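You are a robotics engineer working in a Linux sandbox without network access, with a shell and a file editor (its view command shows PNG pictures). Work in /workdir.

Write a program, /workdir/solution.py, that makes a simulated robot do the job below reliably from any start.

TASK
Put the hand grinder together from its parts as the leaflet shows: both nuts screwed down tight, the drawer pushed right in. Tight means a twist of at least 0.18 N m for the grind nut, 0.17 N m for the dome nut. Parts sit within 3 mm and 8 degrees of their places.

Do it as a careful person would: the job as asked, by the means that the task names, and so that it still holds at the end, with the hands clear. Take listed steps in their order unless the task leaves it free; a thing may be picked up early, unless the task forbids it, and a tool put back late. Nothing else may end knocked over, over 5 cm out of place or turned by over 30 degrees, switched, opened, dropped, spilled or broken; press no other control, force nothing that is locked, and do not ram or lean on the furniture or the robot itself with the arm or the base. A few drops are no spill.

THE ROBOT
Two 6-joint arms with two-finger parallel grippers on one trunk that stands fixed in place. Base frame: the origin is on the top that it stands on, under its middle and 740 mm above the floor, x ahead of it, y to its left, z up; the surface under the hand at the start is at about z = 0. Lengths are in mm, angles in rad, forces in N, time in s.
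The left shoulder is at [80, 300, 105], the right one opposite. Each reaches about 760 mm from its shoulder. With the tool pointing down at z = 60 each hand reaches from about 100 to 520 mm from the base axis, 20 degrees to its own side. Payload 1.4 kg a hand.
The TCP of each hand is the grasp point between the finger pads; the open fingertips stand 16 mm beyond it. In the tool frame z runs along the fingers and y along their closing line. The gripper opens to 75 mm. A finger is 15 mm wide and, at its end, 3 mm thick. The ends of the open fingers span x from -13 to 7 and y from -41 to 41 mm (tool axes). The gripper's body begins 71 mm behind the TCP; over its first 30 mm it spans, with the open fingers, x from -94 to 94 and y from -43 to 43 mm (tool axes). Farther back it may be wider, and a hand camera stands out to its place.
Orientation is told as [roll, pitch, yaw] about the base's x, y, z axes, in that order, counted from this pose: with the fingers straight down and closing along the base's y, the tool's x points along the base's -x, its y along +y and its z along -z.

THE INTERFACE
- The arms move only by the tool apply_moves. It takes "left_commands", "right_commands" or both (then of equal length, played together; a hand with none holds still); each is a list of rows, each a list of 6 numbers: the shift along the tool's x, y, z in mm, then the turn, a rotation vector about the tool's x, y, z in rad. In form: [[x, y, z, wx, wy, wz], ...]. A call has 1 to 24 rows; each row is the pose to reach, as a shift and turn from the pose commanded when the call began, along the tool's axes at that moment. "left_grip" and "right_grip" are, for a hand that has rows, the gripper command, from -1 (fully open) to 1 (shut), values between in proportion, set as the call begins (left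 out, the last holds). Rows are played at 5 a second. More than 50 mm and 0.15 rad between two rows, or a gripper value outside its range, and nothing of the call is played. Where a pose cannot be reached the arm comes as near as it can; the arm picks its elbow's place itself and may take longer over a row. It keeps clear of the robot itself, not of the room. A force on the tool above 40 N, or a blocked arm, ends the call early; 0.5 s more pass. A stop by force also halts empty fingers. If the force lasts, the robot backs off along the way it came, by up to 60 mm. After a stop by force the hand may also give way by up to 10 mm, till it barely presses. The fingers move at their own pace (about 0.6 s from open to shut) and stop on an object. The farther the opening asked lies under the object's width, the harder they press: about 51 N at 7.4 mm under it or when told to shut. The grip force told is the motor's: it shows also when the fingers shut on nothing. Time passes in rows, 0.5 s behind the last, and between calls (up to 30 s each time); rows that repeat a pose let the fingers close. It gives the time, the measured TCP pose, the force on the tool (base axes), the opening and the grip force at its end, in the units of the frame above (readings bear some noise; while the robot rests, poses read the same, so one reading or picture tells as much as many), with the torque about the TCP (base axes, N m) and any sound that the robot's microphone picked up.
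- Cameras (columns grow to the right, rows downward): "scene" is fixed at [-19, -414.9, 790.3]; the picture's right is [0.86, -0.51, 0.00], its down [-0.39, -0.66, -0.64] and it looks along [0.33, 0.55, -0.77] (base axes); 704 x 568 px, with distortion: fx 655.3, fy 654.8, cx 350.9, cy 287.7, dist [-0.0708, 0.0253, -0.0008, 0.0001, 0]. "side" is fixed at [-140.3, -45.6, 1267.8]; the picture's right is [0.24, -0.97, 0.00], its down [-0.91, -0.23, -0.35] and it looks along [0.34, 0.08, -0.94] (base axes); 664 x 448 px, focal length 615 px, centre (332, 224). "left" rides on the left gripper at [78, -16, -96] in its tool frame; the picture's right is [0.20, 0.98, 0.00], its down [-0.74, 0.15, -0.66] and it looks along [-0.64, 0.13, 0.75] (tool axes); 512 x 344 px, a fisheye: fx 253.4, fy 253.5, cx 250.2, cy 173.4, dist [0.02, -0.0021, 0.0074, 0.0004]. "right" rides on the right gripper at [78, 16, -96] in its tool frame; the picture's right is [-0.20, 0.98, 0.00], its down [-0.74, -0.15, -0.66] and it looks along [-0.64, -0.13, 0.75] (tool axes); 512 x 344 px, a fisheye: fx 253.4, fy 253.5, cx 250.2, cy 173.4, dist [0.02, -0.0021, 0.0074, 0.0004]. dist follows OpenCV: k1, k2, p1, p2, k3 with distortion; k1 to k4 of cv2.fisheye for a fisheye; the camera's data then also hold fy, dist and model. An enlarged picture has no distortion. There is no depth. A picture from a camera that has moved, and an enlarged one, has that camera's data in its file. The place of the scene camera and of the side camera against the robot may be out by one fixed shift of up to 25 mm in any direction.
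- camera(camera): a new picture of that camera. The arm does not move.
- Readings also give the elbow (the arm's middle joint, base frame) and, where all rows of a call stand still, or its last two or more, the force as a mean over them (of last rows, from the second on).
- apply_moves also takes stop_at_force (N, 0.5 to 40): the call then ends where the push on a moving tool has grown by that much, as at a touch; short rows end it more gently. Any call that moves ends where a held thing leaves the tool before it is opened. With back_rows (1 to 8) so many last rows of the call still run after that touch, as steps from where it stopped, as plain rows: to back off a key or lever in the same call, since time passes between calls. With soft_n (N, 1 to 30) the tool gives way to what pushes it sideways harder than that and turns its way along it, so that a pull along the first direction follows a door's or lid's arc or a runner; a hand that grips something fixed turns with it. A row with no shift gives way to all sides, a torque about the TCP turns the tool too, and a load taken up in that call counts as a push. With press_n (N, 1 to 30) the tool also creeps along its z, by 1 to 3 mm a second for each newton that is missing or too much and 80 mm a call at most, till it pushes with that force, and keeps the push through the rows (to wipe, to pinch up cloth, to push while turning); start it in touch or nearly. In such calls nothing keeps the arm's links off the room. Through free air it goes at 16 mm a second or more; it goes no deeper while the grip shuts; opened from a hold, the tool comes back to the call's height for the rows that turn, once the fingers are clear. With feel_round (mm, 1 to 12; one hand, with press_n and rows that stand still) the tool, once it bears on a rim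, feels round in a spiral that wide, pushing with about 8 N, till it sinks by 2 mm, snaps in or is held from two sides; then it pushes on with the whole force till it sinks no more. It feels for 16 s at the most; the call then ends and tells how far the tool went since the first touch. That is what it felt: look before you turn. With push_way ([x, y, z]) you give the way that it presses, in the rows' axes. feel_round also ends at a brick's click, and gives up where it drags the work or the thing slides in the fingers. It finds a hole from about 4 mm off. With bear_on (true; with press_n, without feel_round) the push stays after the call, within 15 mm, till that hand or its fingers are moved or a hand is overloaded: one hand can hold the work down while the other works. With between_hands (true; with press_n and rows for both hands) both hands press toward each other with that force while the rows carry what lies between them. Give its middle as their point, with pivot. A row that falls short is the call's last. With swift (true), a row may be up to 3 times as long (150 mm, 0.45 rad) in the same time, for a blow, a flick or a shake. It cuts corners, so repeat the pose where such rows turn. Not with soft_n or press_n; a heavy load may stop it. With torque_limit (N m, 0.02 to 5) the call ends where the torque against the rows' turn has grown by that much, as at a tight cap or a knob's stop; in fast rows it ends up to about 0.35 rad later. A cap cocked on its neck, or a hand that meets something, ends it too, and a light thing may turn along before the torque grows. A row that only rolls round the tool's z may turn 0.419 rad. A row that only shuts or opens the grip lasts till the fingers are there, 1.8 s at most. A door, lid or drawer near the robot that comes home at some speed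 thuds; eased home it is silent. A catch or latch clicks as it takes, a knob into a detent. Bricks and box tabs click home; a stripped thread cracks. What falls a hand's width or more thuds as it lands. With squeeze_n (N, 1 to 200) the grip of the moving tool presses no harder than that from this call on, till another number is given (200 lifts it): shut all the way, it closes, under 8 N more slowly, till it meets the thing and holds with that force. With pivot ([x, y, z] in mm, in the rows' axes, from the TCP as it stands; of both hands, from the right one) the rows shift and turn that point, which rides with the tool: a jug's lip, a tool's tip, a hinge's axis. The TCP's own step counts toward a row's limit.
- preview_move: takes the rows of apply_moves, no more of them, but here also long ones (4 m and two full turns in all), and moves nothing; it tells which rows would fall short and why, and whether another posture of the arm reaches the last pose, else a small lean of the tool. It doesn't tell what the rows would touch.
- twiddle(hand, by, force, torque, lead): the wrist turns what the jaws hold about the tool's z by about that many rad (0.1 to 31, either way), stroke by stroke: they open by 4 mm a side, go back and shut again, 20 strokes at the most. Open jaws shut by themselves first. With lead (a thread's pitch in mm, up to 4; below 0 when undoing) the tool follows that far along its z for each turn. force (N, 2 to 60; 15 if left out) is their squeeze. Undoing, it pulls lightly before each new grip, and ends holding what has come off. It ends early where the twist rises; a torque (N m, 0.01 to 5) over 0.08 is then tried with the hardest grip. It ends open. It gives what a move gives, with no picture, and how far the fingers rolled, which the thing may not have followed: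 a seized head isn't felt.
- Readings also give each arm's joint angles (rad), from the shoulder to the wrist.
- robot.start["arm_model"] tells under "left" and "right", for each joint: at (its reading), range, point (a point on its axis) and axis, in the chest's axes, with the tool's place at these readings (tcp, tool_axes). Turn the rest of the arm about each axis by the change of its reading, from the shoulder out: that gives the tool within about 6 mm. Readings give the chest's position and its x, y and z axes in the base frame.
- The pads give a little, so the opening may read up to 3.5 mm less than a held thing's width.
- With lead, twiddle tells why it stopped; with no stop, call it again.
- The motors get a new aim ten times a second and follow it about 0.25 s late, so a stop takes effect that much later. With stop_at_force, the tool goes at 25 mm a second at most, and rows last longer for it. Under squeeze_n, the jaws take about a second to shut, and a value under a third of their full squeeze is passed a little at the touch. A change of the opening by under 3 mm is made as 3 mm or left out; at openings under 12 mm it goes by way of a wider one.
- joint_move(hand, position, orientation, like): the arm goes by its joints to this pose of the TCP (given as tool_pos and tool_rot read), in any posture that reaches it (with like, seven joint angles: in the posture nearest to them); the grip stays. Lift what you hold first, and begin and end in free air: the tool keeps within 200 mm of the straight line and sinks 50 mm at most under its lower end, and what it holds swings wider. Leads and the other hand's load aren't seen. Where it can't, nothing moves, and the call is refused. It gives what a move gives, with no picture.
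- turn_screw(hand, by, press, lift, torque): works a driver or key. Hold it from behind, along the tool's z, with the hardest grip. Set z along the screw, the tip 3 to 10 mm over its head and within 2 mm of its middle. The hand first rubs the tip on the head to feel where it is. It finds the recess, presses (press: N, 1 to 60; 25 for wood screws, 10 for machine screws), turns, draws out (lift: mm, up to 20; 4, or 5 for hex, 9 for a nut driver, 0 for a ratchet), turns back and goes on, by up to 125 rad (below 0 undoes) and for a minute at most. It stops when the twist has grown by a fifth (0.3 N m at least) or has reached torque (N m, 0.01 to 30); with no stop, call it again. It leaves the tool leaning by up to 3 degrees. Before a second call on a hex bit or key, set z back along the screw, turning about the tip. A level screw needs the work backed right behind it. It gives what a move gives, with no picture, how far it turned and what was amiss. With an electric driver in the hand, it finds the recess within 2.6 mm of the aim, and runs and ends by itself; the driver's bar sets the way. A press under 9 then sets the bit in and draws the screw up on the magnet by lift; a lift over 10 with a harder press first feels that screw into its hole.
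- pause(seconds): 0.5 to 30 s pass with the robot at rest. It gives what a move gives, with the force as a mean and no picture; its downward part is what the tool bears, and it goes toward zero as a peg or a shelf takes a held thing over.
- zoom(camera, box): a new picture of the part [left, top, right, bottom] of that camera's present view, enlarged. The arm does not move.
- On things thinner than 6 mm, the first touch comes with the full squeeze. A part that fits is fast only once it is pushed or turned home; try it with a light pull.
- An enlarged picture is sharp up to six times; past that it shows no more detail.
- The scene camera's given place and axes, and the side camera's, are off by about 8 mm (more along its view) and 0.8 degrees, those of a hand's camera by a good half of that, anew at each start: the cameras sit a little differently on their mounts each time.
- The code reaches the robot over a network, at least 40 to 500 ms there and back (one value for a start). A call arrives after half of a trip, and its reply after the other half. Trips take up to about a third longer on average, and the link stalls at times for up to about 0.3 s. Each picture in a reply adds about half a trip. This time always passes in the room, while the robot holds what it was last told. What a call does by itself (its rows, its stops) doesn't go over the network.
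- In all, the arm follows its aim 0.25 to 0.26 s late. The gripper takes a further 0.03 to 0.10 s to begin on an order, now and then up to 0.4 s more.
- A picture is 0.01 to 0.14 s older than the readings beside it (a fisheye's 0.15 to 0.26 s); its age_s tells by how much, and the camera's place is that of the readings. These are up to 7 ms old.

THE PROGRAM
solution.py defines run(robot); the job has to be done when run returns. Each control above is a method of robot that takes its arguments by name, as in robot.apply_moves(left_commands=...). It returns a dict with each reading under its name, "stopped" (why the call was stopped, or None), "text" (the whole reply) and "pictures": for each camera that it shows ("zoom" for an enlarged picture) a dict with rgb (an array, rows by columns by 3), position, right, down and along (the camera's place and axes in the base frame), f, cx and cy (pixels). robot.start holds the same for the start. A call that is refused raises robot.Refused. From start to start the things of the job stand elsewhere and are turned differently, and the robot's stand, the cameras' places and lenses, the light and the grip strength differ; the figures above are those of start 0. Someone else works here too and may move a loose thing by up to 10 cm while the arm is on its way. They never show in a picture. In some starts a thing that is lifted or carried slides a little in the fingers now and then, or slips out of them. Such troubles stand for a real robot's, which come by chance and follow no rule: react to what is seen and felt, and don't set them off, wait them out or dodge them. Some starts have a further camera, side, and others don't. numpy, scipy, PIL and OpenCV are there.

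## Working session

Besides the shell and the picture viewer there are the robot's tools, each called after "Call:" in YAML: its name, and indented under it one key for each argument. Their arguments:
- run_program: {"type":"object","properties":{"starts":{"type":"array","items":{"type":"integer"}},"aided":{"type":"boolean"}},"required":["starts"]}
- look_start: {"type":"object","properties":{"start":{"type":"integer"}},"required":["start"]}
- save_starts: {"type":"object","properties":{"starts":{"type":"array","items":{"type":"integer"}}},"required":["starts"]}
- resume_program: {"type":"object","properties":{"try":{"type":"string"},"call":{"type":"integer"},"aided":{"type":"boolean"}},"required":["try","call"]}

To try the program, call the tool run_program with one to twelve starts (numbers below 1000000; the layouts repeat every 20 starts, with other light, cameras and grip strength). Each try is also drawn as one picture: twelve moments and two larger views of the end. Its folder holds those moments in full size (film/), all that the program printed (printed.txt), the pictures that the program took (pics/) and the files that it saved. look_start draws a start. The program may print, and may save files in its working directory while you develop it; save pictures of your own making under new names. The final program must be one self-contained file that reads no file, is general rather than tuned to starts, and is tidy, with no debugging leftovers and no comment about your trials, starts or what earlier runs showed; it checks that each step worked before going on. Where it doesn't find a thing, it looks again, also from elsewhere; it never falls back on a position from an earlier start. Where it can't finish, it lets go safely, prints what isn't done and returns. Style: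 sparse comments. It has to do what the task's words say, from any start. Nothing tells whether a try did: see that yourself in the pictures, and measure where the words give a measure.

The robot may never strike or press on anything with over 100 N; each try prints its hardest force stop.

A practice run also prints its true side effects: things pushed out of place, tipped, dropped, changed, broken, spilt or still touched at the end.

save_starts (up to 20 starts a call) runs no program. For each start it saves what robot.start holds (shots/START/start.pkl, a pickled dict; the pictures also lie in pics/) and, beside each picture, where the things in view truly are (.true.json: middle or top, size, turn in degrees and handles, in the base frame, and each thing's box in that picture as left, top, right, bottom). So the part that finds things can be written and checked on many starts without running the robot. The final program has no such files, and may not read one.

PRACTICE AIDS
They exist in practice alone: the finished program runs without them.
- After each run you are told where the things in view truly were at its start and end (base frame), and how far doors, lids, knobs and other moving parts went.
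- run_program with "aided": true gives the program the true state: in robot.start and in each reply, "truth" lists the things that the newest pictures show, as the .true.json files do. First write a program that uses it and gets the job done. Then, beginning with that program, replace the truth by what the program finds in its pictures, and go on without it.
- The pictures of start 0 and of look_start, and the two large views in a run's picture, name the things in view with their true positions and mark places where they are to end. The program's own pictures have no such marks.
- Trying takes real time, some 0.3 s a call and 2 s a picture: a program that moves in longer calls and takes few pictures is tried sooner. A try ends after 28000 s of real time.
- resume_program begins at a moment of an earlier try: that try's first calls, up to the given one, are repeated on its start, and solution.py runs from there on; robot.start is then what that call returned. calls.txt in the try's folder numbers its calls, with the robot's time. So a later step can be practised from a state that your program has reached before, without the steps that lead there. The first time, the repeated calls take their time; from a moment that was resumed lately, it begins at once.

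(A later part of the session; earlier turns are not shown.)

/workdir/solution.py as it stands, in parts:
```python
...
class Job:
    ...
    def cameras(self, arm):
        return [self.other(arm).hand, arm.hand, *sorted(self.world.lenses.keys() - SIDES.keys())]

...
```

```bash
cd /workdir; sed -n 960,1505p solution.py
```

```text
            self.move(Z * 10 * np.minimum(self.gaps(q, self.width, laden=True), 20).argmax())


# ---------------------------------------------------------------- finding things

LARGE = ("body", "hopper", "drawer", "crank")
# the small parts' colours beside the board's: log of red to green, and of blue to green
TINTS = {"ring burr": (-.11, .19), "cone burr": (-.11, .16), "grind nut": (-.14, .24), "dome nut": (.06, -.36), "lock ring": (.72, .14)}
TWO_FACED = ("ring burr", "grind nut", "lock ring")
MIDDLE = np.array([330., 50, 10])
SURE = .58
BONUS = {"grind nut": .15, "ring burr": .1}
TWINS = {"cone burr": "grind nut", "grind nut": "cone burr"}  # seen along their axes, they differ only by the dots


def circle(count):
    return np.arange(count) * 2 * np.pi / count


def attitudes(name):
    """The ways in which a thing may lie."""
    if name in TINTS:
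        tilts = {0: 1, 22: 6, 45: 10, 68: 12, 90: 12, 112: 12, 145: 8, 180: 1}
        return [spin(Z, a) @ spin(Y, tilt * DEG) for tilt, count in tilts.items() for a in circle(count) if tilt <= 90 or name not in TWO_FACED]
    if name == "crank":
        return [spin(Z, a) @ spin(X, roll * DEG) for roll in (0, 76, -76) for a in circle(30)]
    return list(spin(Z, circle(36)[:18 if name == "hopper" else 36]))


def turned_over(shape, T):
    return T @ shift(shape.middle) @ spin(X, np.pi) @ shift(-shape.middle)


def chroma(pixels):
    r, g, b = np.log(np.mean(pixels, 0) + 8)
    return np.array([r - g, b - g])


def dotted(view, T):
    """Whether the grind nut's ring of dots shows on the top of a part at T."""
    uv = view.project(apply(T, spin(Z, circle(96))[:, :3, 0] * 12.2 + 10 * Z)).astype(np.float32)
    waves = np.abs(np.fft.rfft(cv2.remap(view.tone.mean(2), uv[None], None, cv2.INTER_LINEAR)[0])) / 48
    return waves[12] > .03 + 1.5 * np.median(waves[8:17])


class Survey:
    def __init__(self, world, arms):
        self.world, self.arms = world, arms
        self.overviews, self.white, self.misses = {}, {}, []

    def overview(self, camera):
        """A whole picture, with the camera's error taken out by means of what is known already."""
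        world = self.world
        self.overviews[camera] = picture = world.picture(camera)
        if camera in SIDES and world.widths[camera] > 72:
            world.measure_fingers(camera, picture, camera)
        if "board" not in world.anchors:
            self.find_board(camera)
        if "board" in world.anchors and world.measure(camera, picture, "board", effort=4) > FOUND:
            grid = np.array([(x, y, 1) for x in np.linspace(-.9, .9, 15) for y in np.linspace(-.9, .9, 9)]) * BOARD
            points, placed = apply(world.pose("board"), grid), world.camera(camera)
            rgb, valid = resample(picture, apply(inv(placed), points).reshape(15, 9, 3))
            clear = valid.ravel() & ~world.screen(camera)(points, placed[:3, 3])
            self.white[camera] = chroma([np.median(rgb.reshape(-1, 3)[clear], 0)])
        else:
            del self.overviews[camera]

    def view(self, camera, spot, reach, size, picture=None, name=None):
        screen = self.world.screen(camera, [name, TWINS.get(name)])
        return View(picture or self.overviews[camera], self.world.camera(camera), spot, reach, size, screen)

    def find_board(self, camera):
        shape, view = self.world.shapes["board"], self.view(camera, MIDDLE, 480, 200)
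        places = itertools.product((-60, 0, 60), (-120, -40, 40, 120), circle(90)[:45])
        guesses = [view.match(shape, shift(MIDDLE + [x, y, -10]) @ spin(Z, yaw), 70) for x, y, yaw in places]
        fits = [view.fit(shape, T, T, np.diag(spreads(30, 4) ** 2)) for _, T in sorted(guesses, key=first)[-8:]]
        score, T, _ = max(fits, key=first)
        if score > .55:
            away = heading(T[:3, 0]) + np.pi * (T[:2, 1] @ T[:2, 3] < 0)
            self.world.put("board", shift(T[:3, 3] * [1, 1, 0]) @ spin(Z, away), spreads([40, 40, .1], [.01, .01, 4]))

    def find_leaflet(self):
        """It stands somewhere along the board's far side."""
        world, shape, board = self.world, self.world.shapes["leaflet"], self.world.pose("board")
        world.forget("leaflet")
        views = [self.view(camera, apply(board, (0, 240, 100)), 450, 220) for camera in self.overviews]
        best = board @ shift(Y * 185)
        for across, out, turn in ((range(-200, 201, 16), range(-36, 37, 12), range(-9, 10, 3)), (range(-12, 13, 4), range(-8, 9, 4), range(-2, 3))):
            poses = (best @ shift((x, y, 0)) @ spin(Z, yaw * DEG) for x, y, yaw in itertools.product(across, out, turn))
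            best = max(poses, key=lambda T: sum(view.match(shape, T, 0)[0] for view in views))
        world.put("leaflet", best, spreads(1, 1), "board")

    def spots(self):
        """Places round the board where a picture shows something compact that is not known yet, the clearest first."""
        world, found = self.world, []
        grid = np.dstack([*np.meshgrid(np.arange(-480, 480, 2.), np.arange(-380, 300, 2.)), np.full((340, 480), 18)])
        points = apply(world.pose("board"), grid)
        along, behind, _ = np.moveaxis(apply(inv(world.pose("leaflet")), points), -1, 0)
        table = (points[..., 0] > 0) & ((np.abs(along) > 210) | (behind < 15))
        for camera, picture in self.overviews.items():
            placed = world.camera(camera)
            rgb, valid = resample(picture, apply(inv(placed), points))
            eye = placed[:3, 3]
            ground = eye + (points[2::4, 2::4].reshape(-1, 3) - eye) * (eye[2] - 1) / (eye[2] - 18)
            hidden = cv2.resize(world.screen(camera)(ground, eye).reshape(85, 120).astype(np.float32), (480, 340))
            clear = cv2.erode((valid & (hidden < .3)).astype(np.uint8), np.ones((3, 3)))
            gx, gy = np.gradient(cv2.GaussianBlur(tones(rgb), (0, 0), 1), axis=(0, 1))
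            a, b, c = (cv2.GaussianBlur((u * v).sum(2) * clear, (0, 0), 4) for u, v in ((gx, gx), (gx, gy), (gy, gy)))
            busy = np.sqrt(np.maximum(a + c - np.hypot(a - c, 2 * b), 0))
            peaks = (busy == cv2.dilate(busy, np.ones((17, 17)))) & (busy > .07) & table
            for spot, strength, colour in zip(points[peaks], busy[peaks], cv2.blur(rgb, (9, 9))[peaks]):
                if chroma([colour])[0] - self.white[camera][0] > -.35:
                    found.append((strength * (1 if camera in SIDES else .4), camera, spot))
        return [(camera, spot) for _, camera, spot in sorted(found, key=first, reverse=True)]

    def guesses(self, name, view, spot, span):
        shape = self.world.shapes[name]
        poses = (self.world.laid(name, shift(spot - apply(R, shape.middle)) @ R) for R in attitudes(name))
        return [view.match(shape, T, span) for T in poses]

    def recognise(self, name, camera, picture, spot, span=15):
        """How well, and in which pose, a thing fits a close picture."""
        shape, fits = self.world.shapes[name], []
        view = self.view(camera, spot, shape.radius + span + 3, 170, picture, name)
        doubt = np.diag(spreads([8, 8, 4], [10, 10, .1] if name in TINTS else [.5, .5, 6] if name == "body" else [5, 5, 6]) ** 2)
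        guesses = self.guesses(name, view, spot, span)
        for _, T in sorted(guesses, key=first)[-8:] + guesses[:1] * (name in TINTS):
            T = view.fit(shape, T, self.world.laid(name, T), doubt, (2.5, 1.2))[1]
            close = self.view(camera, apply(T, shape.middle), 1.2 * shape.radius, int(90 + 2.5 * shape.radius), picture, name)
            score, T, _ = close.fit(shape, T, self.world.laid(name, T), doubt, (2.5, 1.2))
            score, outline = score * min(1, 1.6 * close.exposure(shape, T)), close.samples(shape, T)[1]
            if name in TINTS and len(outline):
                inside = cv2.fillConvexPoly(np.zeros(close.valid.shape, np.uint8), cv2.convexHull(outline.astype(np.int32)), 1)
                score -= max(norm(chroma(close.rgb[inside > 0]) - self.white[camera] - TINTS[name]) - .2, 0)
            if name == "grind nut":
                T = T if T[:3, 2] @ (close.eye - T[:3, 3]) > 0 else turned_over(shape, T)
                score, T = (score, T) if dotted(close, T) else (score - .2, turned_over(shape, T))
            if name == "cone burr" and T[:3, 2] @ (close.eye - T[:3, 3]) < 0:
                score -= .3 * dotted(close, T @ shift(-10 * Z))
            propped = .5 < T[2, 2] < .985 and abs(self.world.beyond_board(apply(T, shape.middle))) > shape.radius + 5
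            fits.append((score + .03 * (T[2, 2] > .985) - .1 * propped + BONUS.get(name, 0), name, T, camera, picture))
        return max(fits, key=first)

    def weigh(self, score, name, T, camera, picture):
        """Mark a find down if other cameras don't bear it out, or if that place has proved empty before."""
        world, shape, others = self.world, self.world.shapes[name], []
        spot = apply(T, shape.middle)
        score -= .12 * sum(norm(spot - place) < 25 for place in self.misses)
        for other in sorted(self.overviews.keys() - {camera}):
            if score > FOUND and max(others, default=0) < SURE and self.view(other, spot, 80, 20).exposure(shape, T) > .8:
                others.append(self.recognise(name, other, world.picture(other, spot, shape.radius + 15), spot)[0] + .12)
        return min(score, max(others, default=score)), name, T, camera, picture

    def tie_to_body(self, camera):
        """If a camera makes out the body only without what was learnt of its errors, that was wrong."""
        world = self.world
        if camera not in SIDES:
            world.loosen((camera, "camera"), spreads(12, .3))
        if world.look(camera, "body") < FOUND:
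            learnt = world.state.copy(), world.doubt.copy()
            world.reset_errors(camera)
            if world.look(camera, "body", least=SURE) < SURE:
                world.state, world.doubt = learnt

    def accept(self, name, T, camera, picture):
        if name == "body":
            T = shift([*T[:2, 3], BOARD[2]]) @ spin(Z, heading(T[:3, 0]))
        self.world.put(name, T, spreads([8, 8, .2], [.1, .1, 3]) if name == "body" else spreads([8, 8, 5], 6))
        self.world.rest(name)
        self.world.measure(camera, picture, name)
        for other in sorted(self.overviews.keys() - {camera}) if name == "body" else ():
            self.tie_to_body(other)
        self.world.rest(name)

    def find_large(self, name, least):
        world, shape, rough, tried = self.world, self.world.shapes[name], [], []
        for camera, spot in self.spots()[:50]:
            spot = spot + Z * (shape.middle[2] - 8)
            view = self.view(camera, spot, 1.6 * shape.radius, int(70 + shape.radius))
            score, T = max(self.guesses(name, view, spot, .6 * shape.radius), key=first)
            sight = apply(T, shape.middle) - view.eye
            rough.append((score, camera, view.eye + sight * (spot - view.eye)[2] / sight[2]))
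        best = (0,)
        for _, camera, spot in sorted(rough, key=first, reverse=True):
            if len(tried) < 5 and best[0] < .7 and not any(camera == c and norm(spot - p) < 12 for c, p in tried):
                tried.append((camera, spot))
                picture = world.picture(camera, spot, shape.radius + 15) or self.overviews[camera]
                best = max(best, self.weigh(*self.recognise(name, camera, picture, spot)), key=first)
        if best[0] > least:
            self.accept(*best[1:])

    def find_small(self, least):
        world, tried, unsure = self.world, [], []
        for camera, spot in self.spots():
            missing = [name for name in TINTS if name not in world.anchors]
            taken = [world.middle(name) for name in TINTS if name not in missing] + [p for c, p in tried if c == camera]
            if missing and len(tried) < 10 + 3 * len(missing) and all(norm(spot - p) > 22 for p in taken):
                tried.append((camera, spot))
                picture = world.picture(camera, spot, 36) or self.overviews[camera]
                best = self.weigh(*max((self.recognise(name, camera, picture, spot) for name in missing), key=first))
                if best[0] > SURE:
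                    self.accept(*best[1:])
                else:
                    unsure.append(best)
        for score, name, T, *sight in sorted(unsure, key=first, reverse=True):
            apart = all(norm(T[:3, 3] - world.middle(other)) > 22 for other in TINTS if other in world.anchors)
            if score > least and name not in world.anchors and apart:
                self.accept(name, T, *sight)

    def park(self, lookout):
        for arm in self.arms:
            with contextlib.suppress(Trouble):
                arm.park(lookout)

    def search(self, *names):
        """Look, from several places if need be, till these things are known."""
        world = self.world
        for lookout, least in enumerate(np.linspace(.55, .47, len(LOOKOUTS))):
            if all(name in world.anchors for name in names):
                break
            self.park(lookout)
            self.overviews = {}
            for camera in sorted(world.lenses):
                self.overview(camera)
            for name in LARGE:
                if name not in world.anchors:
                    self.find_large(name, least)
            self.find_small(least)
        return all(name in world.anchors for name in names)

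    def orient(self, cameras):
        """Find the board and the leaflet afresh."""
        self.world.reset_errors()
        self.world.forget("leaflet")
        self.world.forget("board")
        self.overviews = {}
        for camera in cameras:
            self.overview(camera)
        if self.overviews:
            self.find_leaflet()
        return bool(self.overviews)

    def begin(self):
        """Raise the arms, first the one that is farther from the leaflet, and find everything."""
        fixed, raised = sorted(self.world.lenses.keys() - SIDES.keys()), []
        far_side = self.world.pose("board")[:3, 1] if self.orient(fixed) else X
        for arm in sorted(self.arms, key=lambda arm: arm.pose[:3, 3] @ far_side):
            arm.withdraw()
            arm.park()
            raised.append(arm.hand)
            if not self.orient(raised):
                self.orient(fixed)
        for lookout in range(1, len(LOOKOUTS)):
            if not self.overviews:
                self.park(lookout)
                self.orient(raised + fixed)
        if not self.overviews:
            raise Trouble("the parts board was not found")
        self.search(*PARTS)
        return True

    def inspect(self, name, camera):
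        """Look closely at a loose thing. If it is not there, it is forgotten."""
        world, shape = self.world, self.world.shapes[name]
        picture = world.picture(camera, world.middle(name), shape.radius + 20) or world.picture(camera)
        score, _, T, *_ = self.recognise(name, camera, picture, world.middle(name), 20)
        if name in TWINS and not world.holders.get(TWINS[name]):
< truncated lines 268-298 >
...as not found")
        for name, T in on.items():
            world.put(name, world.pose("body") @ T, spreads(1, 2), "body")


# ---------------------------------------------------------------- choosing grips

# Where a part is gripped, and its seat in the body. The rest are distances out from that seat along its way:
# where it is let go, where it first has to be in line, and where it is clear of the body.
Fit = collections.namedtuple("Fit", "width contacts seat way release mouth clear")
FITS = {
    "cone burr": Fit(29, [(0, 0, 7), (0, 0, 11)], Z * 64.5, Z, 9, 101.5, 118),
    "ring burr": Fit(44, [(0, 0, 15), (0, 0, 19)], Z * 64, Z, 2.5, 14, 118),
    "hopper": Fit(20, [(0, 0, 45.5)], Z * 72, Z, 1, 63.5, 110),
    "grind nut": Fit(30, [(0, 0, 7), (0, 0, 10)], Z * 124, Z, 7.5, 42, 58),
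    "lock ring": Fit(20, [(0, 0, 7), (0, 0, 10)], Z * 134, Z, 1.5, 32, 48),
    "crank": Fit(22.8, [(0, 0, 9.8)], Z * 144, Z, .3, 22, 38),
    "dome nut": Fit(24, [(0, 0, 7.5), (0, 0, 11)], Z * 156, Z, 7, 10, 26),
    "drawer": Fit(58.2, [(0, 33, 25), (0, 48, 25)], np.array([0, -52, 14]), -Y, 47, 88.4, 108),
}
AFTER_CRANK = ("dome nut", "drawer")
SPARE = 16
HOVER = 45 * Z
REGRASP = 2.5
KNOB = np.array([0, -23.6, 21.5])
Grips = collections.namedtuple("Grips", "poses kinds widths costs taken", defaults=[False])


def pinch(point, yaw, tilt, depth=3):
    """The tool with its pads on a point, depth mm back from the fingertips."""
    return shift(point) @ pointing(yaw, tilt) @ shift((-2, 0, depth - 16))


def grips_on(name, skew=0, turn=0):
    """All grips on a part, in its own frame. Those of one kind differ only by the part's symmetry."""
    fit, rows = FITS[name], []
    yaws = {"crank": circle(4), "drawer": circle(2) + np.pi / 2}.get(name, circle(24)) + turn
    tilts = np.arange(-40, 61, 10) if name in ("hopper", "drawer") else np.arange(-180, 180, 10)
    for (second, point), depth, tilt in itertools.product(enumerate(fit.contacts), (3, 6), tilts * DEG):
        shallow = (depth < 6) * (1.7 if second and name in TINTS else .4)
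        cost = .5 * min(abs(tilt - .65), 1) + .8 * second + shallow + 2 * abs(skew)
        rows.append((shift(point) @ spin(Z, yaws) @ spin(X, skew) @ pinch(0 * Z, 0, tilt, depth), fit.width, cost))
    if name in TINTS:
        height = np.ptp(PIECES[name][0].grid[..., 2])
        rows.append((shift(Z * height / 2) @ spin(Z, yaws) @ spin(X, np.pi / 2) @ DOWN @ shift(-8 * Z), height, 1))
    poses, widths, costs = zip(*rows)
    kinds = np.arange(len(rows) * len(yaws)) // (len(yaws) if name in TINTS else 1)
    grips = Grips(np.vstack(poses), kinds, np.repeat(widths, len(yaws)), np.repeat(costs, len(yaws)))
    if name == "drawer":
        # the fingers have to close past its front, which is wider than its box
        edges = [(np.interp(z, FINGER[:, 4], x), 0, z) for x in FINGER.T[:2] for z in range(-59, 17, 3)]
        grips.costs[hull_distance(apply(grips.poses, edges), *DRAWER_FRONT.hull).min(1) < 4] = np.inf
    return grips


class Planner:
    def __init__(self, world, arms):
        self.world, self.arms, self.failures = world, arms, []

    def strain(self, arm, tools, way, widths, solids):
        """How awkward it is to bring the tool to each pose from out along a way; inf where it cannot be done."""
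        q = self.world.joints_for(arm.hand, shift(way * np.array([[0], [.3], [1]]))[:, None] @ tools)
        room = joint_room(q).min(0)
        cost, i = np.full(len(tools), np.inf), np.flatnonzero(room > .05)
        touch = [name for name in solids if name in ("board", "body", "it") or self.world.holders.get(name) == "body"]
        others = {name: pieces for name, pieces in solids.items() if name != "it"}
        gaps = arm.gaps(q[:, i].reshape(-1, 6), widths[1], others, touch).reshape(3, -1).min(0)
        cost[i] = np.where(gaps > 2, np.maximum(22 - gaps, 0) / 20, np.inf)
        i = np.flatnonzero(cost < np.inf)
        shut = arm.gaps(q[0, i], widths[0], solids, touch)
        wide = arm.gaps(q[:, i].reshape(-1, 6), widths[1], solids, touch).reshape(3, -1).min(0)
        cost[i] += np.where(np.minimum(shut, wide) > 0, 3 * np.maximum(.3 - room[i], 0) + .12 * np.abs(q[0, i, 4:]).sum(1), np.inf)
        for hand, T in self.failures:
            cost += 1.5 * (hand == arm.hand) * np.exp(-norm(tools[:, :3, 3] - T[:3, 3]) / 60 - norm(norm(tools[:, :3, :3] - T[:3, :3])))
        return cost

    def costs(self, arm, name, T, grips, solids, way=HOVER):
        cost, solids = grips.costs.astype(float), {**solids, "it": [] if grips.taken else self.world.pieces(name, T)}
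        for width in np.unique(grips.widths):
            i = (grips.widths == width) & (cost < np.inf)
            cost[i] += self.strain(arm, T @ grips.poses[i], way, (width + 3, min(width + SPARE, 75)), solids)
        return cost

    def mount_costs(self, arm, name, grips, solids, body):
        """For each grip, the cost of fitting the part, and the turn about its own axis at which that is best done."""
        fit, turns = FITS[name], circle(2 if name == "hopper" else 1)
        if name == "crank":
            # gripped across its arm, the crank droops and jams
            grips = grips._replace(costs=np.where(np.abs(grips.poses[:, 0, 1]) > .7, grips.costs, np.inf))
        gone = [part for part in list(FITS)[:list(FITS).index(name)] if self.world.holders.get(part) != "body"]
        solids = {key: pieces for key, pieces in solids.items() if key not in gone}
        place, way = body @ shift(fit.seat + fit.way * fit.release), body[:3, :3] @ fit.way * (fit.clear - fit.release)
        costs = np.array([self.costs(arm, name, place @ spin(Z, turn), grips, solids, way) for turn in turns])
        return costs.min(0), turns[costs.argmin(0)]

    def surroundings(self, *without):
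        """What stands about once the idle arm is parked."""
        world = self.world
        parked = {arm.hand: arm_pieces(arm.hand, world.frames(arm.hand, arm.lookouts[0]), 75) for arm in self.arms}
        return {**world.solids(without), **parked}

    def with_crank(self, solids):
        return {**solids, "body": solids["body"] + self.world.pieces("crank", self.world.pose("body") @ shift(FITS["crank"].seat))}

    def stays_within_reach(self, name):
        """Whether a part can still be gripped once the crank stands out from the shaft."""
        solids, T = self.with_crank(self.surroundings(name, "crank")), self.world.pose(name)
        return sum(np.isfinite(self.costs(arm, name, T, grips_on(name), solids)).sum() for arm in self.arms) > 3

    def rests(self, name, solids):
        """Poses in which a part could be put down to be gripped anew."""
        world, shape = self.world, self.world.shapes[name]
        grid = np.array([(x, y, 25.) for x in range(160, 421, 15) for y in range(-240, 271, 15)])
        free = np.min([hull_distance(grid, *piece.hull) for key, pieces in solids.items() if key != "board" for piece in pieces], 0)
        usable = (np.abs(world.beyond_board(grid)) > shape.radius + 10) & (world.beyond_board(grid) < shape.radius + 60)
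        usable &= apply(inv(world.pose("leaflet")), grid)[:, 1] < -60
        merit = np.where(usable, 4 * np.minimum(free - shape.radius, 50), -999)
        spots = {np.argmax(merit - norm(grid[:, :2] - (290, y))) for y in (-100, 0, 100)}
        turns = spin(Z, circle(12))
        ways = [SAME, *(turns @ spin(Y, np.pi / 2))] if name in TINTS else list(turns)
        roll = world.pose(name)[2, 1]
        if name == "crank" and abs(roll) > .7:
            ways += list(turns @ spin(X, np.sign(roll) * 76 * DEG))
        return [world.laid(name, shift(grid[i] - apply(R, shape.middle)) @ R) for i in spots for R in ways]

    def by_kind(self, grips, costs):
        """The least cost of each kind of grip, for each arm."""
        return np.array([costs(arm).reshape(grips.kinds[-1] + 1, -1).min(1) for arm in self.arms])

    def detours(self, name, solids):
        """Rests, what each kind of grip costs there, and what it costs to get from each to the part's seat."""
        solids = self.with_crank(solids) if name in AFTER_CRANK else solids
        grips, rests = grips_on(name), self.rests(name, solids)
        goal = self.by_kind(grips, lambda arm: self.mount_costs(arm, name, grips, solids, self.world.pose("body"))[0])
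        tables = np.array([self.by_kind(grips, lambda arm: self.costs(arm, name, T, grips, solids)) for T in rests])
        for _ in range(3):
            onward = (tables + goal).min((1, 2))
            goal = np.minimum(goal, (tables + onward[:, None, None]).min(0) + REGRASP)
        return rests, onward, goal

    def choose_grip(self, name, daring=0):
        """The arm, the grip and its width that lead best to the part's seat. If there is none, the margins are cut."""
        for arm in self.arms:
            arm.daring, arm.setbacks = daring, arm.setbacks * (daring < 8)
        grips, solids, T = grips_on(name), self.surroundings(name), self.world.pose(name)
        here, poses = np.full((2, len(grips.poses)), np.inf), np.array([grips.poses] * 2)
        for skew, turn in itertools.product((0, .15, -.15, .3, -.3), (0, .17, -.17)):
            # in a tight spot, a part is gripped a little askew
            if here.min() > 1.5:
                skewed = grips_on(name, skew, turn)
                costs = np.array([self.costs(arm, name, T, skewed, solids) for arm in self.arms])
                here, poses = np.minimum(here, costs), np.where((costs < here)[..., None, None], skewed.poses, poses)
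        goal = self.by_kind(grips, lambda arm: self.mount_costs(arm, name, grips, solids, self.world.pose("body"))[0])
        total = here + goal[:, grips.kinds]
        if total.min() > REGRASP + 1.5 and here.min() < np.inf:
            total = here + self.detours(name, solids)[2][:, grips.kinds]
        if total.min() == np.inf:
            if daring < 8:
                return self.choose_grip(name, daring + 4)
            self.world.forget(name)
            raise Trouble(f"the {name} cannot be gripped")
        side, i = np.unravel_index(total.argmin(), total.shape)
        return self.arms[side], poses[side, i], grips.widths[i]

    def held(self, arm):
        """The present grip, for each turn of the part about its axis that leaves it the same."""
        turns = circle(24 if arm.load in TINTS else 1)
        poses = spin(Z, turns) @ inv(self.world.pose(arm.load)) @ arm.pose
        return turns, Grips(poses, 0 * turns, 0 * turns + arm.width + 1, 0 * turns, True)

    def choose_approach(self, arm):
        """The turn at which the held part can be fitted; None if it has to be gripped anew."""
        (turns, grips), solids = self.held(arm), self.surroundings(arm.load)
        for slack in (0, 3):
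            costs, own = self.mount_costs(arm, arm.load, grips, solids, shift(Z * slack) @ self.world.pose("body"))
            if costs.min() < 4.5:
                return (turns + own)[costs.argmin()]
        return None

    def choose_rest(self, arm):
        """A pose to let go of the held part in, as little above the ground as the fingers allow."""
        (turns, grips), solids = self.held(arm), self.surroundings(arm.load)
        rests, onward, _ = self.detours(arm.load, solids)
        options = []
        for height in (1, 3, 5, 8, 12, 20):
            for T, rest in zip(shift(Z * height) @ rests, np.minimum(onward, 20) + height):
                if not options or rest < min(options, key=first)[0]:
                    costs = self.costs(arm, arm.load, T, grips, solids)
                    options.append((costs.min() + rest, T @ spin(Z, turns[costs.argmin()])))
        cost, T = min(options, key=first)
        if cost == np.inf:
            raise Trouble(f"there is no place for the {arm.load}")
        return T

    def widest_arc(self, point, tilts, widths, solids):
        """The arm, the tilt and the falling yaws of the longest turn that a hand can make about an upright axis."""
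        best = (0, None, None, [])
        for arm, tilt in itertools.product(self.arms, tilts):
            yaws = heading(point - arm_base(arm.hand)) + np.linspace(1.7, -1.7, 35)
            cost = self.strain(arm, pinch(point, yaws, tilt), 8 * Z, widths, solids)
            for good, run in itertools.groupby(range(len(yaws)), lambda i: cost[i] < 1.4):
                run = list(run)
                if good and len(run) > 4:
                    best = max(best, ((2 - cost[run]).sum(), arm, tilt, yaws[run]), key=first)
        return best[1:]

    def easiest(self, T, tools, extra, *conditions):
        """The cost, the arm and the best of some tool poses, which are given in the frame of a thing at T."""
        costs = [self.strain(arm, T @ tools, *conditions) + extra for arm in self.arms]
        side, i = np.unravel_index(np.argmin(costs), np.shape(costs))
        return np.min(costs), self.arms[side], tools[i]

    def choose_crank_grip(self):
        yaw, tilt = np.array(list(itertools.product(circle(24), (.3, .5, .7, .9)))).T
        tools = pinch((84, 0, 25), yaw, tilt, 5)
        return self.easiest(self.world.pose("crank"), tools, .5 * np.abs(np.sin(yaw)), HOVER, (28, 42), self.surroundings())

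    def choose_drawer_grip(self, body, solids):
        roll, tilt = np.array(list(itertools.product(np.linspace(-.8, .8, 9), (.8, .9, 1)))).T
        tools = shift(KNOB) @ spin(Y, roll) @ pinch(0 * Z, np.pi / 2, tilt, 4)
        return self.easiest(body @ shift(FITS["drawer"].seat), tools, np.abs(roll), -55 * body[:3, 1], (18, 42), solids)

    def choose_turn(self):
        """How far the body has to be turned for the crank and the drawer to go on."""
        world, totals = self.world, []
        angles = np.array(sorted(range(-165, 181, 15), key=abs)) * DEG
        for angle in angles:
            body, solids, total = world.pose("body") @ spin(Z, angle), self.surroundings(*PARTS), .5 * abs(angle) + .8 * (angle != 0)
            solids["body"] = world.pieces("body", body)
            for name, fit in FITS.items():
                if name in ("crank", "drawer"):
                    total += min(self.mount_costs(arm, name, grips_on(name), solids, body)[0].min() for arm in self.arms)
                if name != "drawer":
                    solids["body"] += world.pieces(name, body @ shift(fit.seat))
            runway = apply(body, [(x, -185, 20) for x in (-40, 40)])
            if min(hull_distance(runway, *solids[name][0].hull).min() for name in ("leaflet", "trunk")) < 10:
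                total = np.inf
            totals.append(total + self.choose_drawer_grip(body, solids)[0])
            if totals[0] < 3:
                break
        return angles[np.argmin(totals)]


# ---------------------------------------------------------------- the job

PITCH = 1.25
TIGHTENING = .26, .26, .32  # N m: a nut has to stop two strokes, and a third adds a margin
DRIVEN = ("grind nut", "dome nut", "drawer")
LEADS = {"hopper": 2 * DEG, "crank": 2 * DEG}  # a nut drags the part under it round a little
```

```bash
cd /workdir; cat build.py; sed -n 1224,1262p solution.py
```

```text
"""Joins src/*.py into one solution.py without the debugging aids."""
import ast,re,sys
out=[]
for m in 'core shapes vision world arms survey planner job'.split():
    s=open(f'/workdir/src/{m}.py').read();L=s.split('\n');cut=set()
    for n in ast.walk(ast.parse(s)):
        call=lambda n:isinstance(n,ast.Expr) and isinstance(n.value,ast.Call) and getattr(n.value.func,'id','') in('say','trace')
        if call(n) or (isinstance(n,ast.If) and not n.orelse and all(map(call,n.body))) or (isinstance(n,ast.FunctionDef) and n.name in('say','trace')) or (isinstance(n,ast.ImportFrom) and n.names[0].name=='*'):
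            cut|=set(range(n.lineno-1,n.end_lineno))
    L=[l for i,l in enumerate(L) if i not in cut and not l.endswith('# dev') and not l.startswith('TRACES')]
    out.append('\n'.join(L).strip('\n'))
s=re.sub(r'\n{4,}','\n\n\n','\n\n\n'.join(out))+'\n';s=re.sub(r'\n\n\n( +)',r'\n\n\1',s);ast.parse(s)
assert not re.search(r'(?<![.a-z])(say|trace|TRACES)\b',s)
open(sys.argv[1] if sys.argv[1:] else '/workdir/solution.py','w').write(s);print(s.count('\n'),'lines')
        picture = world.picture(camera, world.middle(name), shape.radius + 20) or world.picture(camera)
        score, _, T, *_ = self.recognise(name, camera, picture, world.middle(name), 20)
        if name in TWINS and not world.holders.get(TWINS[name]):
            rival = self.recognise(TWINS[name], camera, picture, world.middle(name), 20)
            if rival[0] > max(score + .15, .68) and norm(rival[2][:2, 3] - world.middle(name)[:2]) < 15:
                world.forget(name)
                self.accept(*rival[1:])
                return False
        alike = world.pose(name)[:3, 2] @ T[:3, 2] > .97 and (name in (*TINTS, "hopper") or world.pose(name)[:3, 0] @ T[:3, 0] > .97)
        least = max(score - BONUS.get(name, 0) - (.2 if alike else .06), FOUND)
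        world.loosen(name, spreads(2, 3))
        kept = world.measure(camera, picture, name, least=least)
        if score > .5 and kept < least:
            self.accept(name, T, camera, picture)
        elif kept > FOUND:
            world.rest(name)
        else:
            self.misses.append(world.middle(name))
            world.forget(name)
        return name in world.anchors

    def find_body_again(self):
        """Search for the body, with all that is on it."""
        world, bare = self.world, self.world.shapes["body"]
        self.park(0)
        on = {name: inv(world.pose("body")) @ world.pose(name) for name in world.anchors if world.holders[name] == "body"}
        world.shapes["body"] = Shape(sum((world.pieces(*item) for item in on.items()), BODY))
        world.shapes["body"].middle = bare.middle
        for name in ("body", *on):
            world.forget(name)
        found = self.search("body")
        world.shapes["body"] = bare
        if not found:
            raise Trouble("the body was not found")
        for name, T in on.items():
            world.put(name, world.pose("body") @ T, spreads(1, 2), "body")


# ---------------------------------------------------------------- choosing grips
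```

```bash
cd /workdir; head -5 src/core.py; PYTHONPATH=dev python3 - <<'E'
s=open('src/core.py').read()
doc='''"""Puts the hand grinder together.

The parts are found by fitting their shapes to the edges in the pictures; the same fits tell the errors of the arms and cameras.
Each part is measured in the fingers, fed onto the shaft or into its opening, and looked at again before the next one is taken.
"""

'''
open('src/core.py','w').write(doc+s)
E
python3 build.py; python3 dev/lint.py | tail -4; head -14 solution.py; cp solution.py /tmp/built_065.py; cp -r src /tmp/src_065
```

```text
import collections
import contextlib
import copy
import itertools
import cv2
2040 lines
unused globals set()
unused attrs set()
unknown attrs {'WANDER'}
longest [139, 140, 142, 144, 148] double blanks in class 0
"""Puts the hand grinder together.

The parts are found by fitting their shapes to the edges in the pictures; the same fits tell the errors of the arms and cameras.
Each part is measured in the fingers, fed onto the shaft or into its opening, and looked at again before the next one is taken.
"""

import collections
import contextlib
import copy
import itertools
import cv2
import numpy as np
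from scipy.spatial.transform import Rotation
```

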